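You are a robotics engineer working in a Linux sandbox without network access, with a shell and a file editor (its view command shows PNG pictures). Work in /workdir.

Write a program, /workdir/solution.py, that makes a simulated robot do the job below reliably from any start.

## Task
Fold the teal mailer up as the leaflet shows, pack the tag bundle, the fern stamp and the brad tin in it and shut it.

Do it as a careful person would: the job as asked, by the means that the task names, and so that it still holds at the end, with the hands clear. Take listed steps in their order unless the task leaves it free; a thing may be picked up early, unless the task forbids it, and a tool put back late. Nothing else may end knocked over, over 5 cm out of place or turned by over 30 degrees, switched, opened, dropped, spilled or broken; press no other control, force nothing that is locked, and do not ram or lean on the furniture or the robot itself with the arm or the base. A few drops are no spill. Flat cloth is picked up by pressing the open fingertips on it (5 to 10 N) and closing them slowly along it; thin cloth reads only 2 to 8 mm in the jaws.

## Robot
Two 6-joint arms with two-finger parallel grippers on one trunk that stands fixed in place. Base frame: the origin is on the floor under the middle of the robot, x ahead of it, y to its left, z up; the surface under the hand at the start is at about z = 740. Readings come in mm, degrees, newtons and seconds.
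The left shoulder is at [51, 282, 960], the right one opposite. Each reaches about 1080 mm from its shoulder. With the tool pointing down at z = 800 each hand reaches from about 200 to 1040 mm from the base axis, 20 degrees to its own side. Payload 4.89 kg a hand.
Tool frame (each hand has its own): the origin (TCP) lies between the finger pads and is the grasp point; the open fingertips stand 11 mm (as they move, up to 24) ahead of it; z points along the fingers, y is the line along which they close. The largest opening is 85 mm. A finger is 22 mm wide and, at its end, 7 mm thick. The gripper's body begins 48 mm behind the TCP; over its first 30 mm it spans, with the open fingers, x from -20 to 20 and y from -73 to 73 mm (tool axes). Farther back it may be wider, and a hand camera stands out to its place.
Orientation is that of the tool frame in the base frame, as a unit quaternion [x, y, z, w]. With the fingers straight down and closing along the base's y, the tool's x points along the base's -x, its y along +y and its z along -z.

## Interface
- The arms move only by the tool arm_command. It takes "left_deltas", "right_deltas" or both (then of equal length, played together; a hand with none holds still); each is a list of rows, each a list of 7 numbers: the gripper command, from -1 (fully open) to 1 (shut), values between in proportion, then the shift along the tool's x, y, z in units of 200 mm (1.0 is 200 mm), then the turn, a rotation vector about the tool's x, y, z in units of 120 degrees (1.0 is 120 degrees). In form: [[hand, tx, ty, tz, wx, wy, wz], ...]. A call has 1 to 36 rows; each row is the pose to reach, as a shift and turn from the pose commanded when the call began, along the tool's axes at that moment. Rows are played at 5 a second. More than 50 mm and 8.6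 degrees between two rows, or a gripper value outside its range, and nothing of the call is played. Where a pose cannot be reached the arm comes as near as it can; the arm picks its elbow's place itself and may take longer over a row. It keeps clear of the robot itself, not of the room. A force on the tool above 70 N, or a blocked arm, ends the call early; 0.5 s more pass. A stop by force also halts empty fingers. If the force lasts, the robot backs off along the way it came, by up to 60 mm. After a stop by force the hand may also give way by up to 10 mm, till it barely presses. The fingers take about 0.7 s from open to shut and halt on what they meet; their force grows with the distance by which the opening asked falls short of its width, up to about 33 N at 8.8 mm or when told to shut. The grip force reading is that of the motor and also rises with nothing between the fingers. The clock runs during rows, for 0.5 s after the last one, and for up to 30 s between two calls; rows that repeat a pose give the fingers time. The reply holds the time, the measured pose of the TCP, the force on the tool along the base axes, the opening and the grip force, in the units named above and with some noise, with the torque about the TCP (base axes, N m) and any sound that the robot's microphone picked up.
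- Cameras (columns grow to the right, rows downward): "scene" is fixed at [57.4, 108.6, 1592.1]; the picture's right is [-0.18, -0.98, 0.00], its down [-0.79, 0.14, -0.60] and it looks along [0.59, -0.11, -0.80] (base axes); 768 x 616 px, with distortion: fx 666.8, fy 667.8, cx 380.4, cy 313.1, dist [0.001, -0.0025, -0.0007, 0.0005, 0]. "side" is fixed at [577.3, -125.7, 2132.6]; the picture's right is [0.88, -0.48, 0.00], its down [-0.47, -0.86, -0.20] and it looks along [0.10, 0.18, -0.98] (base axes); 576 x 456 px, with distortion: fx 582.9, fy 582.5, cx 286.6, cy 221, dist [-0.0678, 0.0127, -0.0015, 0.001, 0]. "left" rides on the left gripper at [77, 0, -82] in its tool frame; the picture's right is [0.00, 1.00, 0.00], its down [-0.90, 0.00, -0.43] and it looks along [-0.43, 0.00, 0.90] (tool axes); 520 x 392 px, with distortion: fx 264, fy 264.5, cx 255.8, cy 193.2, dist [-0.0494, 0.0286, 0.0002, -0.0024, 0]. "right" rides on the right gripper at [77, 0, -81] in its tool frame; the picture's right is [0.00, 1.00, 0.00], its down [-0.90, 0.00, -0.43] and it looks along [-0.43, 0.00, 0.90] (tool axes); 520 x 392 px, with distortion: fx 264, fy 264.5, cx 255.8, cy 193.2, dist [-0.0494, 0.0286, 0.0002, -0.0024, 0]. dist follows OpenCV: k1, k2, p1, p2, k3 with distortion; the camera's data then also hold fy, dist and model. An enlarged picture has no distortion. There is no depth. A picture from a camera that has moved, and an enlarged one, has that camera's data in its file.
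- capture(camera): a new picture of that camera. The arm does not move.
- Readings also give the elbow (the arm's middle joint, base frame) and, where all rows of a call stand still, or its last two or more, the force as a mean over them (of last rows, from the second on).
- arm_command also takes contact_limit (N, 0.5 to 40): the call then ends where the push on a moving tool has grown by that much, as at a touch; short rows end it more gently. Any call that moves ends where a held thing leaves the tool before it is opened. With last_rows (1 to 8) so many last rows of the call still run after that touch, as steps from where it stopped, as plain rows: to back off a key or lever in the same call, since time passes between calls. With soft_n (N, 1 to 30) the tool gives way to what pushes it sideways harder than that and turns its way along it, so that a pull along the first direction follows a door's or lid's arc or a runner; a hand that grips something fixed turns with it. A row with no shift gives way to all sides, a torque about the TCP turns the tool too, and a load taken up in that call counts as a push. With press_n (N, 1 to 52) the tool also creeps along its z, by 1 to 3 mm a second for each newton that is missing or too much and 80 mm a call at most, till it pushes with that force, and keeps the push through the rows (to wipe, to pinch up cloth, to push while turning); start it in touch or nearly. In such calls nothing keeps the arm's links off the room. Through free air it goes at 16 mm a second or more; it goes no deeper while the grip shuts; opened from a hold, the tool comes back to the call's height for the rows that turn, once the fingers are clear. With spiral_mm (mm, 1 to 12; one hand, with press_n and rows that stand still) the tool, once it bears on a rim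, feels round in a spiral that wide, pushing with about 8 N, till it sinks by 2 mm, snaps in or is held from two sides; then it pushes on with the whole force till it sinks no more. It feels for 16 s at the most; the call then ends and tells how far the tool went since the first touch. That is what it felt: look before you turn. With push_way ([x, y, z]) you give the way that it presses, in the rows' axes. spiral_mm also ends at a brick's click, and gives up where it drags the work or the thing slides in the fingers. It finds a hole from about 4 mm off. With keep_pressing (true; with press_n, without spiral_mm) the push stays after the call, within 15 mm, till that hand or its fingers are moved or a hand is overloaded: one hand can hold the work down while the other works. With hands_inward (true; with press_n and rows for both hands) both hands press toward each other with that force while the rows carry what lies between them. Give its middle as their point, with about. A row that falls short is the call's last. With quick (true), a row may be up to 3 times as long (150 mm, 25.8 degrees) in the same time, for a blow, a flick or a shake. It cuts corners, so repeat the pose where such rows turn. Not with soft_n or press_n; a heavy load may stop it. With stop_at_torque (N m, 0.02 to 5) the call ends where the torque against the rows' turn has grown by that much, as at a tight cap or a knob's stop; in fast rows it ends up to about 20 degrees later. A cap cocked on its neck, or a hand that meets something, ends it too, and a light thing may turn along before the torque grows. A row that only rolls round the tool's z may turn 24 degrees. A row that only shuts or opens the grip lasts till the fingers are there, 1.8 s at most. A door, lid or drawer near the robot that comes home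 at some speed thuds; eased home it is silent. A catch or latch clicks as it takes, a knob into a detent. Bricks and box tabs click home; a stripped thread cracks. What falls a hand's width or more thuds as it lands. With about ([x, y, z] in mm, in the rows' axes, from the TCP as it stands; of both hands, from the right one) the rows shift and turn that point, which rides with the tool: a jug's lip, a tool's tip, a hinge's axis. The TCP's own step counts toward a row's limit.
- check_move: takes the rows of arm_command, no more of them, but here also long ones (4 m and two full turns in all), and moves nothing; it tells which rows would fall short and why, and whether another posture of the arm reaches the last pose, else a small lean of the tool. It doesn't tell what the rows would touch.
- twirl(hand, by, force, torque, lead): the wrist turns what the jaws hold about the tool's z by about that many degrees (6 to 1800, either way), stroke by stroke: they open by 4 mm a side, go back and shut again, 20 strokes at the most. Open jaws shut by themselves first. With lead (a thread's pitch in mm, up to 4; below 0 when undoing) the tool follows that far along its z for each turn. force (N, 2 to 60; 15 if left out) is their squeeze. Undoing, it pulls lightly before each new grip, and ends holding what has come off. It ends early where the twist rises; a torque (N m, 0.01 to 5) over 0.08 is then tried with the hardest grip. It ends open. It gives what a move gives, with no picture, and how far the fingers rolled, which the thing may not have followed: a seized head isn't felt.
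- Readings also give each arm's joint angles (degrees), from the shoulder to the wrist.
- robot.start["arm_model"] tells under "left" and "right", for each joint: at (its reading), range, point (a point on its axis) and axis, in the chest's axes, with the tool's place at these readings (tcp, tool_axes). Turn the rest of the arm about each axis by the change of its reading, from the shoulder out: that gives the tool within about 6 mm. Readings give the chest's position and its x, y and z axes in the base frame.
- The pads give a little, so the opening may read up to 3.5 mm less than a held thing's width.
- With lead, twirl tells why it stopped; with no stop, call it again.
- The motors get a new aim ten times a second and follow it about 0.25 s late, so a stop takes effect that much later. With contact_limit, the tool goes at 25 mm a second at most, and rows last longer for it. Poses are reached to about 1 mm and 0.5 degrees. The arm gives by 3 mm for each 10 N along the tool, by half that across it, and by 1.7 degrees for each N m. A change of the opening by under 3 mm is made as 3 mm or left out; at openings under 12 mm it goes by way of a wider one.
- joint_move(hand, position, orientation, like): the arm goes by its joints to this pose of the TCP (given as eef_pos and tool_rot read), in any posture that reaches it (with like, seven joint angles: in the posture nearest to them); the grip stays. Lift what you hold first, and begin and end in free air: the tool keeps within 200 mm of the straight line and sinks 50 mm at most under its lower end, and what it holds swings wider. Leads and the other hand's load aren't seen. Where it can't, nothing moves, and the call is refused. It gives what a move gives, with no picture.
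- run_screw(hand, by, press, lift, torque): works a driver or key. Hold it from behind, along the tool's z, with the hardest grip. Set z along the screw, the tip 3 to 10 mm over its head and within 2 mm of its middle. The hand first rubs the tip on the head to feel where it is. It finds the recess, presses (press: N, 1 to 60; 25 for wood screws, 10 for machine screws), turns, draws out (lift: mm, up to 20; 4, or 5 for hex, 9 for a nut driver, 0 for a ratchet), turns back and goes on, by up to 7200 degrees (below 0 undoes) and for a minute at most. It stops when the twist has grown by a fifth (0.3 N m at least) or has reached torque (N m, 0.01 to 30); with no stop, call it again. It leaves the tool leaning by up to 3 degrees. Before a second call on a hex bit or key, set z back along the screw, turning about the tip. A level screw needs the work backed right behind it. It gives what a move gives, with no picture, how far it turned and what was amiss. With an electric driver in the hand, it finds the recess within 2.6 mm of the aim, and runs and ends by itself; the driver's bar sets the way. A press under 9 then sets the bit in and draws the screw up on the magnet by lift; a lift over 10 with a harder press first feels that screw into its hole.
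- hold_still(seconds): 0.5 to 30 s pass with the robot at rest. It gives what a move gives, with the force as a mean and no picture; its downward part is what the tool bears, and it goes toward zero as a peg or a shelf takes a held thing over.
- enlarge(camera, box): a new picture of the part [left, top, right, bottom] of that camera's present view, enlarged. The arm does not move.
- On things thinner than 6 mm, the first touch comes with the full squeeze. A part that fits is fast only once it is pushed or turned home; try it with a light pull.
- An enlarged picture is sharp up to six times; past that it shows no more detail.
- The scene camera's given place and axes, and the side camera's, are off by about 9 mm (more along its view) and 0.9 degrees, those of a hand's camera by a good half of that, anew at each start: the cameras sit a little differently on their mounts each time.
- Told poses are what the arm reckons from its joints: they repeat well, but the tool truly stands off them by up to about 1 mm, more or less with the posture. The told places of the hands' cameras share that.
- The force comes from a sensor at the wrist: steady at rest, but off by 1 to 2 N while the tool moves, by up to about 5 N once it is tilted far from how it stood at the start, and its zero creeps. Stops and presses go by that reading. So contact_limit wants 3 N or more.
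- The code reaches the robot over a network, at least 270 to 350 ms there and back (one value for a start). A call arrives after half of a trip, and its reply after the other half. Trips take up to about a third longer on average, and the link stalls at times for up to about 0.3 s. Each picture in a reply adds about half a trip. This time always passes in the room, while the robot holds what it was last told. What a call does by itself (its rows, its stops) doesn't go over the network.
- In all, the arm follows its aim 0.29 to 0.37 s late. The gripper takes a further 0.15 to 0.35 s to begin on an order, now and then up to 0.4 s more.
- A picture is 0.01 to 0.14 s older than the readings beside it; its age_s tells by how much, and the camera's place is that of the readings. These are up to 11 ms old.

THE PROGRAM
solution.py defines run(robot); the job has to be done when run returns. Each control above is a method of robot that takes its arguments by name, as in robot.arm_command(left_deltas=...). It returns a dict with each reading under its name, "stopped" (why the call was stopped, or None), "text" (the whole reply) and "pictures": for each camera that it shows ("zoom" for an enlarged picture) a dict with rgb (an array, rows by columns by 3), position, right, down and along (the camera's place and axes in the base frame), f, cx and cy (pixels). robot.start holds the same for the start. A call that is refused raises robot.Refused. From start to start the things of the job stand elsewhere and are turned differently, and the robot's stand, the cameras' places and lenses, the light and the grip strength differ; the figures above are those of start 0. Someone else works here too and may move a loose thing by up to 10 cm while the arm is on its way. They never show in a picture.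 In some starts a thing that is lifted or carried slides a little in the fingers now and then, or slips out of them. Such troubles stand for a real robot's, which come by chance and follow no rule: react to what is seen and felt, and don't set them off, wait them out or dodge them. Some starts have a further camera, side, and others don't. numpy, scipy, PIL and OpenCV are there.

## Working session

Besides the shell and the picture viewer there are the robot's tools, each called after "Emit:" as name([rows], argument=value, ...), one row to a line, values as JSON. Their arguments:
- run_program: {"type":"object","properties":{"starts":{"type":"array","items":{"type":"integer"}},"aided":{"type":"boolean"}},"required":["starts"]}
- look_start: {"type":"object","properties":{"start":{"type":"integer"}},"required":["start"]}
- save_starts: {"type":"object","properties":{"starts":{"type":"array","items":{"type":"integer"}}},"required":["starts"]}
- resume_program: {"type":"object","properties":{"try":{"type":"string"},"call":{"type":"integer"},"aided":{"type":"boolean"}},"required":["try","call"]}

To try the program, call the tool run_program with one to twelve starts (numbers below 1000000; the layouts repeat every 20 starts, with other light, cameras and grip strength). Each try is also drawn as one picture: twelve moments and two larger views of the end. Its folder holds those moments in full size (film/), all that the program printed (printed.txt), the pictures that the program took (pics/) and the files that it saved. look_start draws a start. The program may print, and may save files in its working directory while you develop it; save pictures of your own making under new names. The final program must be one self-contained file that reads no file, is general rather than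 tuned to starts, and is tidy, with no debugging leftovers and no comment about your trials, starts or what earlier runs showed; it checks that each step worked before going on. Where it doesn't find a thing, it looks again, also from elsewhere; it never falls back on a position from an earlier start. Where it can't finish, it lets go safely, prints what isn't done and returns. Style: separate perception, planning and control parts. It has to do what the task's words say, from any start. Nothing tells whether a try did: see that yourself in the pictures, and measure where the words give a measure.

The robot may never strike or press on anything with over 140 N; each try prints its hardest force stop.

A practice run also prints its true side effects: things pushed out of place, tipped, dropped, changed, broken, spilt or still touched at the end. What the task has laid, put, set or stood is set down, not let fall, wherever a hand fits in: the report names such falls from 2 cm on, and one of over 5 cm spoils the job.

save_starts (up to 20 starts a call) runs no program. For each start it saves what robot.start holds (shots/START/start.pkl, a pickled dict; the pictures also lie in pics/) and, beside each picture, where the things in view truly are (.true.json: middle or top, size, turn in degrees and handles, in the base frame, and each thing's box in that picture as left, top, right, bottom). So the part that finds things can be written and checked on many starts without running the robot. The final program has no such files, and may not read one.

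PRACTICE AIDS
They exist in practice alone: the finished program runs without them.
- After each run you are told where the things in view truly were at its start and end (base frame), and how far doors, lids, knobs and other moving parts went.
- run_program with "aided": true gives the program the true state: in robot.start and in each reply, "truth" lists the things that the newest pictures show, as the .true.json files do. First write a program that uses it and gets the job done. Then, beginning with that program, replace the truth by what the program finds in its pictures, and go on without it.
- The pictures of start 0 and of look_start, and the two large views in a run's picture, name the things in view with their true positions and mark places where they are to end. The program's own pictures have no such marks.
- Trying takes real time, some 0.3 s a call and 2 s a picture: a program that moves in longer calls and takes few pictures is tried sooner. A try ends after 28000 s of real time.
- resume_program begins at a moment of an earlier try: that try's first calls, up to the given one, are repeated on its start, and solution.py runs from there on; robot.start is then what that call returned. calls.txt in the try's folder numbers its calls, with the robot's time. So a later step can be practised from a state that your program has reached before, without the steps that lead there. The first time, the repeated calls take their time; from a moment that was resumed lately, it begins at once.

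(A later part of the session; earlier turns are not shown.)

```bash
cd /workdir; cat dev/parts/p3_planning.py
```

```text
# ======================================================================================
# Planning
# ======================================================================================

# ---- grips: the ways to put a hand to the work ---------------------------------------

@dataclass(frozen=True, eq=False)
class Grip:
    """key_poses() samples a grip's path, from where the hand waits before it begins."""
    mailer: Mailer
    flip: int
    clear_of_card = slice(0, 1)  # which of the arm's balls have to keep off upright card

    def footing(self):
        """The points that need the table under them."""
        return [self.mailer.origin]


@dataclass(frozen=True, eq=False)
class Lookout(Grip):
    """The hand points at the mailer from above."""
    azimuth: float
    roll: float
    distance: float = 300.0
    clear_of_card = slice(None)

    def key_poses(self):
        corners = self.mailer.local(self.mailer.corners())
        middle = (corners.min(0) + corners.max(0)) * (0.5, 0.35, 0.35)
        back = leaning(heading(self.azimuth), 27)
        return [tool_at(self.mailer, middle + self.distance * back, back, heading(self.azimuth + self.roll), OPEN,
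                        self.flip)]


@dataclass(frozen=True, eq=False)
class Press(Grip):
    """Two spread fingertips hold flat card down on the table."""
    spot: tuple
    azimuth: float
    lean: float
    force = 28
    clear_of_card = slice(None)

    def pose(self, lift):
        return tool_at(self.mailer, (*self.spot, CARD + 11 * sin(self.lean) + lift),
                       leaning(heading(self.azimuth), self.lean), heading(self.azimuth + 90), 60, self.flip)

    def key_poses(self):
        return [self.pose(90), self.pose(45), self.pose(0)]


@dataclass(frozen=True, eq=False)
class RimPress(Grip):
    """Two fingertips hold the tray down by the top of a side wall."""
    side: int
    force = 25

    def pose(self, lift):
        return tool_at(self.mailer, (self.side * 92, -22, 69 + lift), leaning(self.side * U, 25), V, 36, self.flip)

    def key_poses(self):
        return [self.pose(50).moved(self.mailer.vector(self.side * 50 * U)), self.pose(0)]


@dataclass(frozen=True, eq=False)
class Pinch(Grip):
    """The fingers take upright card from above."""
    tips: tuple
    across: np.ndarray

    def pose(self, opening, lift=0):
        return tool_at(self.mailer, self.tips + lift * UP, UP, self.across, 0, self.flip).opened(opening)

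    def key_poses(self):
        return [self.pose(32, 90), self.pose(32)]


@dataclass(frozen=True, eq=False)
class Slide(Pinch):
    """A pinch that takes the mailer through some places."""
    places: list

    def along(self, opening):
        return [replace(self, mailer=self.mailer.at(place)).pose(opening) for place in self.places]

    def key_poses(self):
        return [self.pose(32, 90), *self.along(32)[::2]]


@dataclass(frozen=True, eq=False)
class FlapGrip(Grip):
    """A fingertip at the free edge of a flap that lies flat; the hand stands over the card."""
    hinge: np.ndarray
    outward: np.ndarray
    length: float
    most: float

    def pose(self, out, height, lean=3.5, opening=OPEN):
        return tool_at(self.mailer, self.hinge + out * self.outward + height * UP, leaning(self.outward, lean),
                       self.outward, opening, self.flip, finger=1)

    def scoop(self, out, height):
        return self.pose(out, max(height, 4.5), 25, 30)

    def push(self, angle):
        """The fingertip behind the flap, which stands at `angle`."""
        along, behind = np.array([cos(angle), sin(angle)]), 1.5 * np.array([sin(angle), 1 - cos(angle)])
        inset = along if angle >= 65 else np.array([sin(25), cos(25)])
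        return self.scoop(*(self.length * along + behind - 12 * inset))

    def key_poses(self):
        return [self.pose(self.length + 6, 100), self.pose(self.length + 6, 0), self.scoop(self.length + 12, 6),
                *(self.push(angle) for angle in np.linspace(45, self.most, 4))]

    def footing(self):
        reach = self.hinge + (self.length + 13) * self.outward
        return self.mailer.point([reach + s * 11 * np.cross(UP, self.outward) for s in SIDES])


@dataclass(frozen=True, eq=False)
class SideGrip(FlapGrip):
    """The path that lifts a side flap and rolls it over the ears into the tray."""
    ROLL = ((167, 92, 85), (132, 108, 85), (92, 108, 85), (69, 100, 85), (57, 85, 85), (49, 72, 85), (45, 58, 85),
            (45, 54, 50), (47, 44, 46), (55, 30, 38), (62, 16, 31), (66, 16, 26))

    @classmethod
    def on(cls, mailer, side):
        return cls(mailer, -side, np.array([side * 158.6, -5, 0]), side * U, 68.8, 80)

    @property
    def side(self):
        return int(self.outward[0])

    def push(self, angle):
        """The fingertip behind the inner wall while the outer wall stands at `angle`."""
        def way(degrees):
            return np.array([cos(degrees), sin(degrees)])
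        slope = 1.5 * angle
        edge = (np.array([SIDE_HINGE - abs(self.hinge[0]), 1.5]) + WALL * way(angle) + WALL_TOP * way(1.25 * angle)
                + INNER_WALL * way(slope) + 1.5 * way(slope - 90))
        return self.scoop(*(edge - 14 * way(max(slope, 65))))

    def upright(self, out, height, opening):
        """The upright hand with the pad of its inner finger `out` from the tray's middle."""
        return tool_at(self.mailer, (self.side * out, -10, height), UP, -U, opening, finger=self.side)

    def key_poses(self):
        return super().key_poses() + [self.upright(*self.ROLL[k]) for k in (0, 2, 6, -1)]


@dataclass(frozen=True, eq=False)
class BackEarGrip(Grip):
    """The fingers hold a creased back ear and lever the back wall up with it, stroke by stroke."""
    side: int
    # the hand's lean from the wall's normal, the fingertips along and out from the wall, the wall's angle at the
    # stroke's end, and the angle that it springs back to
    STROKES = ((25, 28, 12, 53, 21), (46, 16, 18, 75, 32), (60, 7, 27, 87, None))

    def pose(self, stroke, angle, opening):
        lean, along, out = self.STROKES[stroke][:3]
        wall = self.mailer.folded({"back": angle}).panels["back"]
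        return tool_at(wall, (self.side * EAR_HINGE, HALF_DEPTH + along, out), leaning(V, lean), -U, 0).opened(opening)

    def key_poses(self):
        return [self.pose(0, 0, 35).drawn_back(80), self.pose(0, 0, 35), self.pose(0, 53, 0), self.pose(1, 21, 35),
                self.pose(2, 32, 35), self.pose(2, 87, 0), self.pose(2, 87, 25).drawn_back(90)]


@dataclass(frozen=True, eq=False)
class Fork(Grip):
    """The fingers straddle a flap that is clear of the table, and turn with it."""
    name: object
    tips: tuple
    back: np.ndarray
    most: float
    rest: float
    sidestep: float = 0.0

    def pose(self, angle, opening, clear=0.0):
        """With `clear` from 0 to 1 the fingers draw off the flap."""
        shift = clear * (65 * self.back + self.sidestep * np.append(PANELS[self.name].outward, 0))
        flap = self.mailer.folded({self.name: angle}).panels[self.name]
        return tool_at(flap, self.tips + shift, self.back, UP, 6, self.flip).opened(opening)

    def key_poses(self):
        now = self.mailer.angle(self.name)
        return [self.pose(now, 38, 1), *(self.pose(angle, 6) for angle in np.linspace(now, self.most, 4)),
                self.pose(self.rest, 30, 1)]


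@dataclass(frozen=True, eq=False)
class WingSqueeze(Grip):
    """From the side, the fingers close round a half folded wing and the lid and fold it flat."""
    side: int
    PATH = ((165, 30, 8), (120, 30, 6), (85, 32, 5), (62, 34, 4), (56, 22, 3), (52, 12, 2), (50, 0, 0))

    def pose(self, out, before, behind):
        """The fingers' pads stand `before` and `behind` the lid."""
        return tool_at(self.mailer.panels["lid"], (self.side * out, 170.5, (before - behind) / 2),
                       V + self.side * U, UP, before + behind, self.flip)

    def key_poses(self):
        return [self.pose(*self.PATH[k]) for k in (0, 3, -1)]


@dataclass(frozen=True, eq=False)
class LidGrip(Grip):
    """One finger bends the tuck flap in and the other brings the lid down, till the flap is in the tray."""
    along: float
    # the lid's angle and the tuck flap's
    TUCKING = ((4, 35), (20, 48), (28, 62), (35, 75), (38, 90), (42, 105), (47, 115), (54, 116), (61, 115), (67, 112))
    # the lid's angle, the finger's distance from the lid's end, the hand's lean and its opening
    SHUTTING = ((68, 45, 15, 58), (69, 45, 10, 72), (70, 45, 5, 85), (74, 40, 0, 85), (80, 35, 0, 85),
                (85, 30, 0, 85), (89, 25, 0, 85), (92, 25, 0, 85), (94, 25, 0, 85))

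    def on_lid(self, lid, from_end):
        return LID_HINGE + self.along * U + (LID - from_end) * leaning(-V, lid) + 1.5 * leaning(-V, lid - 90)

    def tucking(self, lid, tuck, lift=0):
        facing = lid + tuck - 90
        end = LID_HINGE + self.along * U + LID * leaning(-V, lid)
        front = end + (37 - max(0, lid - 45) / 4) * leaning(-V, lid + tuck) + 1.5 * leaning(-V, facing)
        span = self.on_lid(lid, 45) - front
        lean, opening = np.degrees(np.arctan2(span[2], span[1])), np.linalg.norm(span)
        if lean < 0:
            from_end = (end[2] - front[2]) / cos(lid)
            lean, opening = 0, (self.on_lid(lid, from_end) - front)[1] if from_end > 5 else 70
        front = front + (lift + 7 * max(0, sin(lean - facing))) * leaning(-V, facing)
        return tool_at(self.mailer, front, leaning(-V, lean), leaning(-V, lean + 90), opening, self.flip, finger=1)

    def shutting(self, lid, from_end, lean, opening):
        return tool_at(self.mailer, self.on_lid(lid, from_end), leaning(-V, lean), leaning(-V, lean + 90), opening,
                       self.flip, finger=-1)

    def key_poses(self):
        return [self.tucking(*self.TUCKING[0], 10).moved(50 * UP), *(self.tucking(*row) for row in self.TUCKING[::3]),
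                self.shutting(*self.SHUTTING[-1])]


@dataclass(frozen=True, eq=False)
class ItemGrip(Grip):
    """The hand takes an item leaning as it has to in the tray, where it fits only when closing along u."""
    name: str
    pick: Place
    clear_of_card = slice(-FINGER_BALLS)

    @property
    def width(self):
        item = ITEMS[self.name]
        return item.size[1] if item.spot[2] else item.size[0]

    def over(self, place, height, opening):
        lean = ITEMS[self.name].lean
        return tool_at(place, (0, 0, 3 + 11 * sin(lean) + height), leaning(-V, lean), -U, self.width).opened(opening)

    def taking(self, height, opening):
        return self.over(self.pick, height, opening)

    def putting(self, height, opening):
        return self.over(self.mailer.place(*ITEMS[self.name].spot[:2], 0), CARD + height, opening)

    def shoving(self, along, height):
        """The shut fingers in the tray, level with the item."""
        return tool_at(self.mailer, (along, ITEMS[self.name].spot[1], 9 + height), leaning(-V, 12), -U, 0)

    def key_poses(self):
        return [self.taking(90, self.width + 18), self.taking(0, self.width + 18),
                self.putting(90, self.width), self.putting(0, self.width)]


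# ---- the steps of the job ------------------------------------------------------------

FLIPS = (1, -1)


def presses(mailer, side, us, vs, azimuths):
    """Ways to hold the blank down, given for work on its right side."""
    return [Press(mailer, flip, (side * u, v), 90 + side * (azimuth - 90), lean)
            for v, u, azimuth, lean, flip in itertools.product(vs, us, azimuths, (20, 35), FLIPS)]


def rim_presses(mailer, side):
    return [RimPress(mailer, -side, side)]


def standbys(mailer):
    """Places for a hand that has nothing to hold."""
    return [Lookout(mailer, flip, azimuth, 90, distance) for distance in (380, 520)
            for azimuth in (180, 0, 150, 30, 210, -30) for flip in FLIPS]


def side_wall(side):
    return {(part, side): 90 for part in ("outer", "top", "inner")}


@dataclass(frozen=True)
class Step:
    """`result` holds the angles that a step leaves; it is done when they are no more than `leeway` short.

    works(scene) lists grips for the working hand, holds(mailer) grips for the other one.
    """
    side: int
    leeway = 15

    def __str__(self):
        return self.words.format("left" if self.side < 0 else "right")

    def done(self, scene):
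        return all(scene.mailer.angle(name) > angle - self.leeway for name, angle in self.result.items())

    def after(self, scene):
        return replace(scene, mailer=scene.mailer.folded(self.result))

    def shapes(self, mailer):
        """The shapes of the mailer that the holding hand has to keep clear of."""
        return [mailer, mailer.folded(self.result)]


class FrontWall(Step):
    words, result = "fold the front wall up", {"front": 86}

    def works(self, scene):
        return [FlapGrip(scene.mailer, flip, np.array([self.side * 45, -HALF_DEPTH, 0]), -V, WALL, 150) for flip in FLIPS]

    def holds(self, mailer):
        return presses(mailer, self.side, (-35, -50), (36,), (130, 110, 150, 90))

    def shapes(self, mailer):
        return [mailer.folded({"front": angle}) for angle in (86, 145)]


class FrontEar(Step):
    words = "fold the {} front ear in"
    result = property(lambda self: {("front ear", self.side): 87})

    def works(self, scene):
        return [Fork(scene.mailer, flip, ("front ear", self.side), (self.side * 121, -81.5, 0), -V, 150, 88)
                for flip in FLIPS]

    def holds(self, mailer):
        return presses(mailer, self.side, (-30, -50), (30, 45), (150, 180, 120))


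class BackEar(Step):
    words = "crease the {} back ear"
    result = property(lambda self: {("back ear", self.side): 89})

    def works(self, scene):
        return [FlapGrip(scene.mailer, flip, np.array([self.side * EAR_HINGE, 80, 0]), self.side * U, EAR, 168)
                for flip in FLIPS]

    def holds(self, mailer):
        return presses(mailer, self.side, (-30, -50), (60, 45), (180, 150, 210, 120))


class BackWall(Step):
    """The back wall springs back, so one hand keeps it up till the other has locked it with a side wall."""
    words = "raise the back wall and roll a side wall in"
    result = property(lambda self: {"back": 90, **side_wall(self.side)})

    def done(self, scene):
        return any(SideWall(side).done(scene) for side in SIDES)

    def works(self, scene):
        return [BackEarGrip(scene.mailer, 1, -self.side)]

    def holds(self, mailer):
        return [Press(mailer, flip, (self.side * 135, 0), 90 - 90 * self.side, lean) for lean in (20, 10) for flip in FLIPS]

    def shapes(self, mailer):
        return [mailer.folded({"back": angle}) for angle in (50, 88)]


class SideWall(Step):
    words = "roll the {} side wall in"
    result = property(lambda self: side_wall(self.side))

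    def works(self, scene):
        return [SideGrip.on(scene.mailer, self.side)]

    def holds(self, mailer):
        return [Pinch(mailer, 1, (-self.side * 84.7, -20, 22), -U)]


@dataclass(frozen=True)
class Pack(Step):
    name: str
    result = {}

    def __str__(self):
        return f"pack the {self.name}"

    def done(self, scene):
        return self.name in scene.packed

    def after(self, scene):
        return replace(scene.without(self.name), packed=scene.packed | {self.name})

    def works(self, scene):
        item, place = ITEMS[self.name], scene.items[self.name]
        return [ItemGrip(scene.mailer, 1, self.name, place.place(0, 0, angle - item.spot[2]))
                for angle in range(0, 360, 30 if item.round else 180)]

    def holds(self, mailer):
        return standbys(mailer)


class LidStep(Step):
    def holds(self, mailer):
        return rim_presses(mailer, -self.side)


class Wing(LidStep):
    words = "bend the {} wing in"
    result = property(lambda self: {("wing", self.side): 54})

    def works(self, scene):
        return [Fork(scene.mailer, self.side, ("wing", self.side), (self.side * 117, 168.5, 0), V, 105, 54, 40)]


class WingCrease(LidStep):
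    words, leeway = "crease the {} wing", 8
    result = property(lambda self: {("wing", self.side): 93})

    def works(self, scene):
        return [WingSqueeze(scene.mailer, flip, self.side) for flip in FLIPS]


class Tuck(LidStep):
    words, result = "bend the tuck flap", {"tuck": 35}

    def works(self, scene):
        return [Fork(scene.mailer, flip, "tuck", (self.side * 20, 246.3, 0), heading(90 - self.side * slant), 90, 43)
                for slant in (0, 30) for flip in FLIPS]


class Shut(LidStep):
    words, result, leeway = "shut the lid", {"lid": 91, "tuck": 88}, 5

    def works(self, scene):
        return [LidGrip(scene.mailer, flip, self.side * 15) for flip in FLIPS]


def on_both_sides(*kinds):
    return [kind(side) for kind in kinds for side in (1, -1)]


STAGES = [on_both_sides(FrontWall), on_both_sides(FrontEar, BackEar), on_both_sides(BackWall), on_both_sides(SideWall),
          *([Pack(1, name)] for name in ITEMS),
          on_both_sides(Wing), on_both_sides(WingCrease), on_both_sides(Tuck), on_both_sides(Shut)]


def due_stages(scene):
    """The steps that are not done, by stages; within a stage any of them may come first."""
    stages = [[step for step in stage if not step.done(scene)] for stage in STAGES]
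    return [stage for stage in stages if stage]


# ---- choosing hands, grips, places and routes ----------------------------------------

AMPLE, GOOD, BARE = 30.0, 18.0, 3.0


@dataclass(frozen=True)
class Plan:
    """The working hand, the grips of both hands, and the least room (mm) that they leave."""
    slack: float = -99.0
    hand: str = None
    work: Grip = None
    hold: Grip = None
    step: Step = None


def joint_slack(joints):
    """Roughly how many mm an arm may still move before it meets a limit or a singular posture."""
    stretch = (UPPER_ARM + FOREARM) * (1 - cos(joints[:, 2] / 2))
    return np.minimum(stretch, 3 * np.minimum(joints - JOINT_LOW, JOINT_HIGH - joints).min(1))


def room_slack(scene, balls):
    """For each set of an arm's balls, how far it is from the room; the fingers may touch the table."""
    body = balls[:, :-FINGER_BALLS]
    beside = np.maximum(-scene.on_table(body[..., :3]), 0) if scene.table else 0
    over_table = np.hypot(beside, np.maximum(body[..., 2] - TABLE_Z, 0)) - body[..., 3]
    return np.minimum(scene.clearance(balls).min(1), over_table.min(1))


def gap_between(balls, others):
    balls, others = balls.reshape(-1, 4), others.reshape(-1, 4)
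    return (cdist(balls[:, :3], others[:, :3]) - balls[:, 3:] - others[:, 3]).min()


def rate(scene, hand, grips, shapes, floor):
    """The grips with more slack than `floor`: the slack, the grip, and the balls that cover the arm on its path."""
    footings = [min(AMPLE, scene.on_table(grip.footing()).min()) for grip in grips]
    if max(footings) <= floor:
        return []
    paths = [grip.key_poses() for grip in grips]
    poses = [pose for path in paths for pose in path]
    joints = inverse_kinematics(hand, poses)
    reached = ~np.isnan(joints).any(1)
    joints = np.nan_to_num(joints)
    balls = body_balls(hand, joints, [pose.opening for pose in poses])
    slacks = np.min([np.where(reached, joint_slack(joints), -np.inf), room_slack(scene, balls),
                     *(20 + 3 * shape.clearance(balls[:, grips[0].clear_of_card]).min(1) for shape in shapes)], axis=0)
    spans = np.split(np.arange(len(poses)), np.cumsum([len(path) for path in paths])[:-1])
    return [(slack, grip, balls[rows]) for grip, footing, rows in zip(grips, footings, spans)
            if (slack := min(footing, slacks[rows].min())) > floor
            and np.abs(np.diff(joints[rows, 5])).max(initial=0) < 180]


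def plan_pair(scene, works, holds, shapes, hands=HANDS, floor=-99.0, enough=AMPLE):
    """The pair of grips with the most slack, if that is above `floor`; of near equals, the earliest."""
    best = Plan()
    for hand in hands:
        rated_works = rate(scene, hand, works, shapes, floor)
        rated_holds = rate(scene, other(hand), holds, shapes, floor) if rated_works else []
        for (hold_slack, hold, hold_balls), (work_slack, work, work_balls) in itertools.product(rated_holds, rated_works):
            if min(work_slack, hold_slack) > floor:
                slack = min(work_slack, hold_slack, gap_between(work_balls, hold_balls))
                if slack > floor:
                    best, floor = Plan(slack, hand, work, hold), slack + 1
                if best.slack >= enough:
                    return best
    return best


def plan_step(scene, steps, floor=-99.0, enough=AMPLE):
    """The best plan for one of some steps."""
    best = Plan()
    for step in steps:
        mailer = scene.mailer
        plan = plan_pair(scene.without(step.name) if isinstance(step, Pack) else scene, step.works(scene),
                         step.holds(mailer), step.shapes(mailer), HANDS[::-step.side], max(floor, best.slack), enough)
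        if isinstance(step, BackWall) and plan.work:
            rolling = rate(scene, other(plan.hand), [SideGrip.on(mailer, step.side)], [], floor)
            plan = replace(plan, slack=min(plan.slack, rolling[0][0])) if rolling else Plan()
        if plan.slack > best.slack:
            best = replace(plan, step=step)
        if best.slack >= enough:
            break
    return best


def worth_of_place(scene):
    """How many steps can be done well, one after another, where the mailer lies; the last counts in part."""
    count = 0
    while stages := due_stages(scene):
        plan = plan_step(scene, stages[0], GOOD if count else 0.0, GOOD)
        if plan.slack < GOOD:
            return count + max(plan.slack, 0.0) / GOOD
        scene, count = plan.step.after(scene), count + 1
    return count


def card_slack(scene, places):
    """For each place, how far the card would be from the furniture and the loose items."""
    mailer = scene.mailer
    points = mailer.local(np.vstack([frame.point(np.vstack([AREA_SAMPLES[name], EDGE_SAMPLES[name][0][::3]]))
                                     for name, frame in mailer.panels.items()]))
    return np.array([scene.clearance(np.pad(place.point(points), ((0, 0), (0, 1)))).min() for place in places])


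def handles(mailer):
    """Where upright card can be pinched: the fingertips' place and the line that they close along."""
    ears = [((s * EAR_HINGE, 80, 18), U) for s in SIDES if mailer.angle(("back ear", s)) > 70 and mailer.angle("back") < 15]
    return ears + [((s * 35, -HALF_DEPTH, 38), V) for s in SIDES if mailer.angle("front") > 70]


def plan_slide(scene, goal):
    """A pinch by which one hand can slide the mailer to a place."""
    mailer = scene.mailer
    places = [Place(mailer.x + share * (goal.x - mailer.x), mailer.y + share * (goal.y - mailer.y),
                    mailer.yaw + share * wrap(goal.yaw - mailer.yaw)) for share in np.linspace(0, 1, 9)]
    gaps = card_slack(scene, places)
    if gaps.min() < min(gaps[0] - 2, 8):
        return Plan()
    slides = [Slide(mailer, flip, tips, across, places) for tips, across in handles(mailer) for flip in FLIPS]
    return plan_pair(scene, slides, standbys(mailer.at(places[4])), [mailer], floor=GOOD / 2)


def plan_better_place(scene, rng, tries=250):
    """A plan to slide the mailer to where more of the coming steps can be done well."""
    mailer, best, most = scene.mailer, Plan(), worth_of_place(scene) + 0.2
    places = [scene.table.place(*numbers) for numbers in rng.uniform((-300, -175, -50), (250, 150, 70), (12 * tries, 3))]
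    places = [place for place, gap in zip(places, card_slack(scene, places)) if gap > 12]
    for place in places[:tries]:
        worth = worth_of_place(replace(scene, mailer=mailer.at(place))) * (1 - mailer.distance(place) / 2000)
        if worth > most and (plan := plan_slide(scene, place)).work:
            best, most = plan, worth
    return best


def plan_next(scene, rng):
    """The next step where the mailer lies; failing that, a slide to a better place or a handle for that."""
    plan = plan_step(scene, due_stages(scene)[0])
    if plan.slack >= GOOD:
        return plan
    if not handles(scene.mailer):
        return max(plan, plan_step(scene, on_both_sides(BackEar)), key=lambda option: option.slack)
    slide = plan_better_place(scene, rng)
    return slide if slide.work else plan


def plan_lookouts(scene, roll=0, flips=FLIPS, distance=300):
    """Poses from which the two hands look at the mailer from its two sides."""
    left, right = ([Lookout(scene.mailer, flip * side, 90 - side * azimuth, roll, distance + farther)
                    for farther in (0, 120) for azimuth in (100, 130, 70, 160, 40, 190) for flip in flips]
                   for side in SIDES)
    plan = plan_pair(scene, left, right, [scene.mailer], ["left"], floor=BARE)
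    if not plan.work:
        return rest_poses()
    return {"left": plan.work.key_poses()[0], "right": plan.hold.key_poses()[0]}


def rest_poses(ahead=380, aside=380):
    return {hand: tool_at(Place(ahead, side * aside, 0), 350 * UP, UP, V, OPEN) for hand, side in zip(HANDS, (1, -1))}


def plan_route(scene, hand, start, goal, others, load, rng):
    """Poses that lead an arm from one pose to another, clear of the scene and of the other arm's balls; or None."""
    def slack(joints):
        balls = body_balls(hand, joints, [max(start.opening, goal.opening)] * len(joints), load)
        card = scene.mailer.clearance(balls).min(1) if scene.mailer else np.inf
        height = (balls[..., 2] - balls[..., 3]).min(1) - TABLE_Z - 20
        apart = cdist(balls[..., :3].reshape(-1, 3), others[:, :3]) - balls[..., 3].reshape(-1, 1) - others[:, 3]
        return np.minimum.reduce([np.minimum(room_slack(scene, balls), card), height,
                                  apart.reshape(len(joints), -1).min(1)])

    def between(a, b):
        return np.linspace(a, b, 2 + int(np.abs(b - a).max() / 2))

    ends = inverse_kinematics(hand, [start, goal])
    if np.isnan(ends).any():
        return None
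    margins = np.minimum(slack(ends) - 2, 20)

    def free(joints):
        from_ends = np.abs(joints[:, None] - ends).max(-1)
        return slack(joints) > np.minimum((margins + from_ends / 2).min(1), 20)

    nodes = np.linspace(*ends, 300) + rng.normal(0, 1, (300, 6)) * rng.uniform(3, 30, (300, 1)) * (1, 1, 1, 1, 0.5, 2)
    nodes = nodes[joint_slack(nodes) > 0]
    raised = inverse_kinematics(hand, [pose.moved(height * UP) for pose in (start, goal) for height in (50, 120)])
    nodes = np.vstack([raised[~np.isnan(raised).any(1)], nodes])
    nodes = np.vstack([ends, nodes[free(nodes)]])
    lengths = cdist(nodes * (2, 2, 1, 1, 1, 0.3), nodes * (2, 2, 1, 1, 1, 0.3)) + 5
    for _ in range(400):
        before = dijkstra(lengths, indices=0, return_predecessors=True)[1]
        if before[1] < 0:
            break
        chain = [1]
        while chain[0]:
            chain.insert(0, before[chain[0]])
        legs = [between(nodes[a], nodes[b]) for a, b in zip(chain, chain[1:])]
        blocked = [k for k, leg in enumerate(legs) if not free(leg).all()]
        if not blocked:
            positions, axes, _ = forward_kinematics(hand, np.vstack([leg[:-1:2] for leg in legs]))
            return [Pose(position, frame, goal.opening) for position, frame in zip(positions, axes)] + [goal]
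        for k in blocked:
            lengths[chain[k], chain[k + 1]] = lengths[chain[k + 1], chain[k]] = 0
    return None
```

```bash
cd /workdir; cat dev/parts/p4_control.py dev/parts/p5_job.py
```

```text
# ======================================================================================
# Control
# ======================================================================================

class Arms:
    """Moves the hands, and keeps their readings and the poses that they were last told."""

    def __init__(self, robot):
        self.robot, self.reply = robot, robot.start
        self.aim = {hand: self.measured(hand) for hand in HANDS}
        self.load = dict.fromkeys(HANDS, 0)

    def opening(self, hand):
        return float(np.clip(self.reply[f"{hand}_opening"], 0, OPEN))

    def measured(self, hand):
        return Pose(np.array(self.reply[f"{hand}_eef_pos"], float),
                    Rotation.from_quat(self.reply[f"{hand}_tool_rot"]).as_matrix(), self.opening(hand))

    def force(self, hand):
        return np.array(self.reply[f"{hand}_contact_force"], float)

    def balls(self, hand):
        joints = np.delete(np.array([self.reply[f"{hand}_joint angles"]], float), 2, axis=1)
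        return body_balls(hand, joints, [self.opening(hand)])[0]

    def settle(self, hand):
        """Take the measured pose for the one last told, as it is in free air and after a stop."""
        self.aim[hand] = self.measured(hand).opened(self.aim[hand].opening)

    def play(self, hand, poses, **options):
        """One row a pose. Returns whether a touch that was asked for ended it."""
        while poses:
            aim, batch = self.aim[hand], poses[:36]
            rows = [[1 - 2 * min(pose.opening, OPEN) / OPEN, *(pose.position - aim.position) @ aim.axes / 200,
                     *Rotation.from_matrix(aim.axes.T @ pose.axes).as_rotvec(degrees=True) / 120] for pose in batch]
            self.reply = self.robot.arm_command(**{f"{hand}_deltas": np.array(rows).tolist()}, **options)
            stop = self.reply["stopped"]
            if not stop:
                self.aim[hand], poses = batch[-1], poses[36:]
                continue
            row = re.search(r"row (\d+)", stop)
            row = min(int(row.group(1)), len(batch)) - 1 if row else 0
            self.aim[hand] = self.measured(hand).opened(batch[row].opening)
            if "as much as was asked" in stop:
                return True
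            if "left the tool" not in stop or self.load[hand]:
                raise Trouble(stop)
            poses = self.rows_to(self.aim[hand], poses[row], 10) + poses[row + 1:]
        return False

    @staticmethod
    def rows_to(start, goal, step):
        count = int(max(np.linalg.norm(goal.position - start.position) / step, start.angle_to(goal) / 8)) + 1
        return [start.toward(goal, (k + 1) / count) for k in range(count)]

    def move(self, hand, *poses, step=40, pause=0, **options):
        """Go through poses along straight lines, at most `step` mm a row, and stay for `pause` rows."""
        legs = zip((self.aim[hand], *poses), poses)
        rows = [row for start, goal in legs for row in self.rows_to(start, goal, step)]
        return self.play(hand, rows + [poses[-1]] * pause, **options)

    def grip(self, hand, opening):
        """Set the fingers where the hand is, and return the opening that they come to."""
        self.move(hand, self.aim[hand].opened(opening), pause=3)
        return self.opening(hand)

    def press(self, hand, force):
        """Press straight down, and keep pressing till this hand is moved."""
        aim = self.aim[hand]
        self.play(hand, [aim] * 6, press_n=force, keep_pressing=True, push_way=(-UP @ aim.axes).tolist())
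        self.settle(hand)
        if self.force(hand)[2] < force / 2 or aim.position[2] - self.aim[hand].position[2] > 14:
            raise Trouble(f"the {hand} hand found nothing to press on")

    def wait(self, seconds):
        self.reply = self.robot.hold_still(seconds=seconds)


class Eyes:
    """Takes pictures, and keeps what is known of the cameras' mounts."""

    def __init__(self, robot, arms):
        self.robot, self.arms, self.mounts = robot, arms, {}
        self.fixed = [camera for camera in robot.start["pictures"] if camera not in HANDS]

    def view(self, camera, reply):
        return View(camera, reply["pictures"][camera], np.vstack([self.arms.balls(hand) for hand in HANDS]), self.mounts)

    def look(self, cameras=None):
        return [self.view(camera, self.robot.capture(camera=camera)) for camera in cameras or [*HANDS, *self.fixed]]


def sweep(start, end, step):
    return np.linspace(start, end, 2 + int(abs(end - start) / step))


def pinch(arms, hand, least, most):
    if not least < arms.grip(hand, 0) < most:
        raise Trouble(f"the {hand} hand closed to {arms.opening(hand):.1f} mm, which is not the card")


def pry_flap(arms, hand, flap, push, top, rigid):
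    """Slide a fingertip over the table against a flap's edge, and lift the edge by friction to `top` degrees."""
    beyond = flap.length + 6
    arms.move(hand, flap.pose(beyond, 7), pause=2)
    zero = arms.force(hand)

    def force():
        felt = (arms.force(hand) - zero) @ flap.mailer.axes
        return np.array([felt @ flap.outward, felt[2]])

    arms.move(hand, flap.pose(beyond, 1), flap.pose(beyond, -3), pause=1)
    table = arms.measured(hand).position[2] - flap.pose(beyond, 0).position[2]
    depth = -3 + (force()[1] - 4.5) / 2.5
    radius = flap.length - push / 4
    slide = [flap.pose(out, depth) for out in flap.length + np.array([6, 4, 1, -1])]
    for _ in range(5):
        arms.move(hand, *slide, *[flap.pose(radius, depth)] * 2, flap.pose(radius, table - 0.5), pause=1)
        if force()[0] > push - 1.5:
            break
        radius, slide = radius - min(3, (push - force()[0]) / 2.5), []
    else:
        raise Trouble("the fingertip did not meet the flap's edge")
    angles = [angle for angle in (0, 4, 9, 16, 24, 33, 42) if angle <= top]
    for start, end in zip(angles, angles[1:]):
        arms.move(hand, *(flap.pose(radius * cos(a), table + radius * sin(a)) for a in np.linspace(start, end, 3)))
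        if force()[0] < 1:
            break
        if rigid or end < 12:
            radius -= np.clip((push - force() @ (cos(end), sin(end))) / 3, -1, 2)
    arms.move(hand, flap.pose(flap.length + 10, radius * sin(end)))
    if end < top - 10:
        raise Trouble("the flap's edge slipped off the fingertip")
    arms.move(hand, flap.scoop(flap.length + 12, 6))


def crease_flap(arms, hand, flap, dwell):
    """Get behind a pried flap and fold it far enough over that it springs back to upright."""
    arms.move(hand, *(flap.push(angle) for angle in sweep(15, flap.most, 5)))
    if dwell:
        arms.wait(dwell)
    arms.move(hand, *(flap.push(angle) for angle in sweep(flap.most, 70, 8)),
              flap.scoop(0.6 * flap.length + 8, flap.length + 15))


def turn_fork(arms, hand, fork, dwell):
    now = fork.mailer.angle(fork.name)
    arms.move(hand, fork.pose(now, 38), step=15, pause=1)
    arms.grip(hand, 6)
    arms.move(hand, *(fork.pose(angle, 6) for angle in sweep(now, fork.most, 6)))
    if dwell:
        arms.wait(dwell)
    arms.move(hand, *(fork.pose(angle, 6) for angle in sweep(fork.most, fork.rest, 7)))
    arms.grip(hand, 30)
    arms.move(hand, fork.pose(fork.rest, 30, 1))


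def raise_back_wall(arms, hand, ear):
    """Leaves the hand pinching the ear and pressing the mailer down with it."""
    angle = ear.mailer.angle("back")
    for stroke, (*_, end, rest) in enumerate(ear.STROKES):
        if rest and angle > rest - 6:
            continue
        arms.move(hand, ear.pose(stroke, angle, 35).drawn_back(12), ear.pose(stroke, angle, 35), step=25)
        pinch(arms, hand, 1, 6)
        arms.move(hand, *(ear.pose(stroke, a, 0) for a in sweep(angle, end, 5)))
        if rest:
            arms.move(hand, *(ear.pose(stroke, a, 0) for a in sweep(end, rest, 6)))
            arms.grip(hand, 35)
            arms.move(hand, arms.aim[hand].drawn_back(12))
            angle = rest
    arms.press(hand, 20)


def raise_side_flap(arms, hand, side):
    """Bend a pried side flap up so far that it stays aslant, and bring the upright hand beside it."""
    arms.move(hand, *(side.push(angle) for angle in sweep(6, side.most, 4)))
    arms.move(hand, *(side.push(angle) for angle in sweep(side.most, 25, 7)))
    clear = arms.aim[hand].moved(side.mailer.vector(25 * side.outward))
    arms.move(hand, clear, clear.moved(60 * UP), side.upright(235, 110, OPEN), pause=1)


def roll_side_wall(arms, hand, side):
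    """Push the flap over the ears and down inside, squeeze it flat and press its tabs into their slots."""
    arms.move(hand, side.upright(225, 72, OPEN))
    for waypoint in side.ROLL:
        arms.move(hand, side.upright(*waypoint), step=8, pause=1)
    arms.move(hand, side.upright(83, 16, 0), step=8, pause=3)
    squeezed = arms.opening(hand)
    arms.move(hand, side.upright(70, 16, 30), pause=2)
    arms.move(hand, side.upright(70, 85, 30))
    if not 6 < squeezed < 13:
        raise Trouble(f"the side wall squeezed to {squeezed:.1f} mm, which is not three layers")
    arms.move(hand, side.upright(83, 85, 0), side.upright(83, 85, 0), side.upright(83, 76, 0))
    for height in (69, 66, 85):
        arms.move(hand, side.upright(83, height, 0), pause=1)


def squeeze_wing(arms, hand, squeeze):
    for waypoint in squeeze.PATH[1:]:
        arms.move(hand, squeeze.pose(*waypoint), step=8, pause=1)
    arms.grip(hand, 0)
    arms.move(hand, squeeze.pose(52, 34, 6), step=15, pause=3)
    arms.move(hand, squeeze.pose(*squeeze.PATH[0]), step=15)


def shut_lid(arms, hand, lid):
    arms.move(hand, lid.tucking(*lid.TUCKING[0], 8).moved(10 * UP), lid.tucking(*lid.TUCKING[0], 8), step=20)
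    for pose in [lid.tucking(*row) for row in lid.TUCKING] + [lid.shutting(*row) for row in lid.SHUTTING]:
        arms.move(hand, pose, step=5, pause=1)
    arms.move(hand, arms.aim[hand].moved(45 * UP), step=6)


# ======================================================================================
# The job
# ======================================================================================

class Lost(Exception):
    """The job cannot go on."""


class Job:
    """Looks, plans the next step, does it and looks again, till no step is left."""

    def __init__(self, robot):
        self.arms = Arms(robot)
        self.eyes = Eyes(robot, self.arms)
        self.scene = Scene()
        self.rng = np.random.default_rng(0)
        self.first_views = [self.eyes.view(camera, robot.start) for camera in robot.start["pictures"]]

    @property
    def mailer(self):
        return self.scene.mailer

    def note(self, **facts):
        self.scene = replace(self.scene, **facts)

    # ---- moving through free air

    def route(self, hand, goal):
        arms = self.arms
        arms.settle(hand)
        return plan_route(self.scene, hand, arms.aim[hand], goal, arms.balls(other(hand)), arms.load[hand], self.rng)

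    def travel(self, hand, goal):
        route = self.route(hand, goal)
        if route is None:
            raise Trouble(f"no free way for the {hand} hand")
        self.follow(hand, route)

    def follow(self, hand, route):
        self.arms.move(hand, *route, step=45, pause=1)
        self.arms.settle(hand)
        if np.linalg.norm(self.arms.aim[hand].position - route[-1].position) > 10:
            raise Trouble(f"the {hand} hand fell short of its goal")

    def arrange(self, goals):
        """Bring both hands to their goals, in whichever order the way is free."""
        for hand in goals:
            if route := self.route(hand, goals[hand]):
                self.follow(hand, route)
                return self.travel(other(hand), goals[other(hand)])
        self.travel("right", rest_poses()["right"])
        for hand in HANDS:
            self.travel(hand, goals[hand])

    def let_go(self, hand):
        """Let go of the card and lift the hand off it."""
        arms = self.arms
        if arms.aim[hand].opening < 10 and arms.opening(hand) > 1:
            arms.grip(hand, 28)
        pose = arms.aim[hand]
        way = unit(UP - pose.axes[:, 2]) if pose.opening < 30 else UP
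        for rise in (90, 60, 30):
            goal = pose.moved(way * rise)
            if pose.position[2] < TABLE_Z + 140 and joint_slack(inverse_kinematics(hand, [goal]))[0] > 0:
                arms.move(hand, pose.moved(way * 6), goal, step=25)
                break
        arms.settle(hand)

    # ---- looking

    def survey(self):
        """Find the mailer and the room, and learn from the flat blank how the cameras sit."""
        eyes = self.eyes
        for ahead, aside in ((380, 380), (450, 250), (300, 550)):
            self.arrange(rest_poses(ahead, aside))
            views = eyes.look()
            mailer = search_mailer(views, Mailer(550, 0, 0), 560, 180)
            mailer = fit_mailer(views, mailer, (), eyes.mounts, [*HANDS, *eyes.fixed], (16, 10, 5, 3))[0]
            if overlap(views, mailer) < 0.85:
                eyes.mounts.clear()
                continue
            self.find_room(views + self.first_views, mailer)
            for roll, flip, distance in ((90, 1, 340), (90, -1, 260), (0, 1, 300)):
                self.arrange(plan_lookouts(self.scene, roll, [flip], distance))
                views += eyes.look(HANDS)
            mailer = fit_mailer(views, mailer, (), eyes.mounts, [*HANDS, *eyes.fixed], (10, 5, 3, 2))[0]
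            if min(overlap([view], mailer) for view in views[-6:]) > 0.9:
                self.find_room(views + self.first_views, mailer)
                self.note(items={name: self.find_loose(name, views) for name in ITEMS})
                return
        raise Lost("the mailer was not found")

    def find_room(self, views, mailer):
        for view in views:
            view.mount(self.eyes.mounts[view.camera])
        table = self.scene.table
        table = find_table(views, table, 80, 6) if table else find_table(views, Place(mailer.x, mailer.y, -90), 400, 90)
        self.note(mailer=mailer, table=table, leaflet=find_leaflet(views, table))

    def find_loose(self, name, views):
        """Where an item lies on the table; if these views do not show it, a hand looks from other places."""
        table = self.scene.table
        for x in (None, 200, 0, -200):
            if x is not None:
                spot = Mailer(0, 0, 0).at(table.place(x, -120, 0))
                plan = plan_pair(self.scene, [Lookout(spot, flip, azimuth, 0, 350) for azimuth in (-90, -135, 180, -45)
                                              for flip in FLIPS], standbys(self.mailer), [self.mailer], floor=BARE)
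                if plan.work:
                    self.take_places(plan)
                views = self.eyes.look()
            place = name in self.scene.items and find_item(views, self.scene, name, self.scene.items[name], 18)
            if place := place or find_item(views, self.scene, name, table, 500):
                self.note(items={**self.scene.items, name: place})
                return place
        raise Lost(f"the {name} was not found")

    def locate(self, views, hinges=()):
        """Fit the mailer to some views; if it is not about where it was, search for it."""
        mailer = fit_mailer(views, self.mailer, hinges)[0]
        if overlap(views, mailer) < 0.88:
            found = fit_mailer(views, search_mailer(views, self.mailer, 144, 48), hinges)[0]
            mailer = max(mailer, found, key=lambda model: overlap(views, model))
        self.note(mailer=mailer)

    def inspect(self, expected):
        """Look the work over from both sides; `expected` holds the angles that the last step was to leave."""
        self.arrange(plan_lookouts(self.scene))
        views = self.eyes.look()
        before = self.mailer
        self.note(mailer=before.folded(expected))
        self.locate(views)
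        if expected:
            self.note(mailer=search_angles(views, before.at(self.mailer), expected))
            self.locate(views, [name for name in expected if name[0] not in ("top", "inner")])
        for name in self.scene.items:
            self.find_loose(name, views)

    def aimed(self, grip, hinges=()):
        """Look again from close by, and set a grip to where the mailer now lies."""
        self.locate(self.eyes.look(), hinges)
        if self.mailer.distance(grip.mailer) > 25:
            raise Trouble("the mailer has moved")
        return replace(grip, mailer=self.mailer)

    # ---- the steps

    def take_places(self, plan):
        self.arrange({plan.hand: plan.work.key_poses()[0], other(plan.hand): plan.hold.key_poses()[0]})

    def hold_down(self, plan):
        """Put the holding hand on the mailer, and return the working hand's grip for where it then lies."""
        hand, hold = other(plan.hand), self.aimed(plan.hold)
        if isinstance(hold, Pinch):
            self.arms.move(hand, hold.pose(30), step=20)
            pinch(self.arms, hand, 6, 13)
        else:
            self.arms.move(hand, hold.pose(12), hold.pose(4), step=25)
            self.arms.press(hand, hold.force)
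        return self.aimed(plan.work)

    def fold_flap(self, plan):
        flap, front = self.hold_down(plan), isinstance(plan.step, FrontWall)
        if max(flap.mailer.angle(name) for name in plan.step.result) < 10:
            pry_flap(self.arms, plan.hand, flap, 8, 33 if front else 42, rigid=True)
        else:
            self.arms.move(plan.hand, flap.scoop(flap.length + 12, 60), flap.scoop(flap.length + 12, 6))
        crease_flap(self.arms, plan.hand, flap, 25 if front else 0)

    def fold_by_fork(self, plan):
        turn_fork(self.arms, plan.hand, self.hold_down(plan), 15 if isinstance(plan.step, FrontEar) else 0)

    def fold_back_wall(self, plan):
        raise_back_wall(self.arms, plan.hand, self.hold_down(plan))
        hand = other(plan.hand)
        self.let_go(hand)
        self.note(mailer=self.mailer.folded({"back": 89}))
        side = SideGrip.on(self.mailer, plan.step.side)
        self.travel(hand, side.key_poses()[0])
        self.roll_in(hand, self.aimed(side, ["back"]))

    def fold_side_wall(self, plan):
        self.roll_in(plan.hand, self.hold_down(plan))

    def roll_in(self, hand, side):
        outer = ("outer", side.side)
        if self.mailer.angle(outer) < 15:
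            pry_flap(self.arms, hand, side, 4.5, 42, rigid=False)
            raise_side_flap(self.arms, hand, side)
            self.note(mailer=self.mailer.folded({outer: 32, ("inner", side.side): 6}))
        else:
            self.travel(hand, side.upright(235, 110, OPEN))
        roll_side_wall(self.arms, hand, self.aimed(side, [outer, ("inner", side.side)]))

    def crease_wing(self, plan):
        squeeze_wing(self.arms, plan.hand, self.hold_down(plan))

    def shut(self, plan):
        shut_lid(self.arms, plan.hand, self.hold_down(plan))

    def slide(self, plan):
        arms, hand, slide = self.arms, plan.hand, self.aimed(plan.work)
        arms.move(hand, slide.pose(32), step=20)
        pinch(arms, hand, 1, 6)
        arms.move(hand, *slide.along(0)[1:], step=10, pause=1)
        self.note(mailer=self.mailer.at(slide.places[-1]))

    def pack(self, plan):
        arms, hand, grip, name = self.arms, plan.hand, plan.work, plan.step.name
        item, planned = ITEMS[name], self.scene.items[name]
        seen = find_item(self.eyes.look([hand]), self.scene, name, planned, 18)
        if not seen:
            raise Trouble(f"the {name} has moved")
        twist = 0 if item.round else wrap(2 * (seen.yaw - planned.yaw)) / 2
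        grip = replace(grip, pick=Place(seen.x, seen.y, grip.pick.yaw + twist))
        tight, loose = grip.width - 12, grip.width + 8
        arms.move(hand, grip.taking(30, grip.width + 18), step=25)
        if arms.move(hand, grip.taking(0, grip.width + 18), step=5, contact_limit=6):
            raise Trouble(f"the fingers met something on their way down to the {name}")
        if not -5 < arms.grip(hand, tight) - grip.width < 3:
            arms.grip(hand, grip.width + 18)
            raise Trouble(f"the fingers missed the {name}")
        self.scene = self.scene.without(name)
        arms.load[hand] = item.size[1] if item.spot[2] == 0 else item.size[0]
        try:
            arms.move(hand, grip.taking(90, tight), step=20)
            self.travel(hand, grip.putting(90, tight))
            grip = self.aimed(grip)
            arms.move(hand, grip.putting(80, tight))
            arms.move(hand, grip.putting(-1, tight), step=5, contact_limit=5)
        finally:
            arms.load[hand] = 0
        arms.grip(hand, loose)
        arms.move(hand, grip.putting(90, loose), step=20)
        if item.spot[2]:
            arms.move(hand, grip.shoving(-22, 85), pause=3)
            arms.move(hand, grip.shoving(-22, 0), step=20)
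            arms.move(hand, grip.shoving(14, 0), step=5)
            arms.move(hand, grip.shoving(8, 0), grip.shoving(8, 85), step=20)
        self.note(packed=self.scene.packed | {name})

    def do(self, plan):
        routine = {FrontWall: self.fold_flap, BackEar: self.fold_flap, FrontEar: self.fold_by_fork,
                   BackWall: self.fold_back_wall, SideWall: self.fold_side_wall, Pack: self.pack,
                   Wing: self.fold_by_fork, WingCrease: self.crease_wing, Tuck: self.fold_by_fork,
                   Shut: self.shut}.get(type(plan.step), self.slide)
        try:
            self.take_places(plan)
            routine(plan)
        except Trouble as trouble:
            print(f"trouble with '{plan.step or 'slide the mailer'}': {trouble}")
        for hand in (plan.hand, other(plan.hand)):
            self.let_go(hand)
        self.inspect(plan.step.result if plan.step else {})

    def work(self):
        attempts = Counter()
        while due_stages(self.scene):
            plan = plan_next(self.scene, self.rng)
            if plan.slack < BARE:
                raise Lost("there is no room for the next step")
            attempts[str(plan.step)] += 1
            if attempts[str(plan.step)] > (4 if plan.step else 12):
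                raise Lost(f"'{plan.step}' keeps failing")
            self.do(plan)


def run(robot):
    job = Job(robot)
    try:
        job.survey()
        job.work()
        print("The mailer is folded, packed and shut.")
    except (Lost, Trouble, robot.Refused) as reason:
        print(f"Stopped: {reason}. Not done:", "; ".join(str(stage[0]) for stage in due_stages(job.scene)))
```

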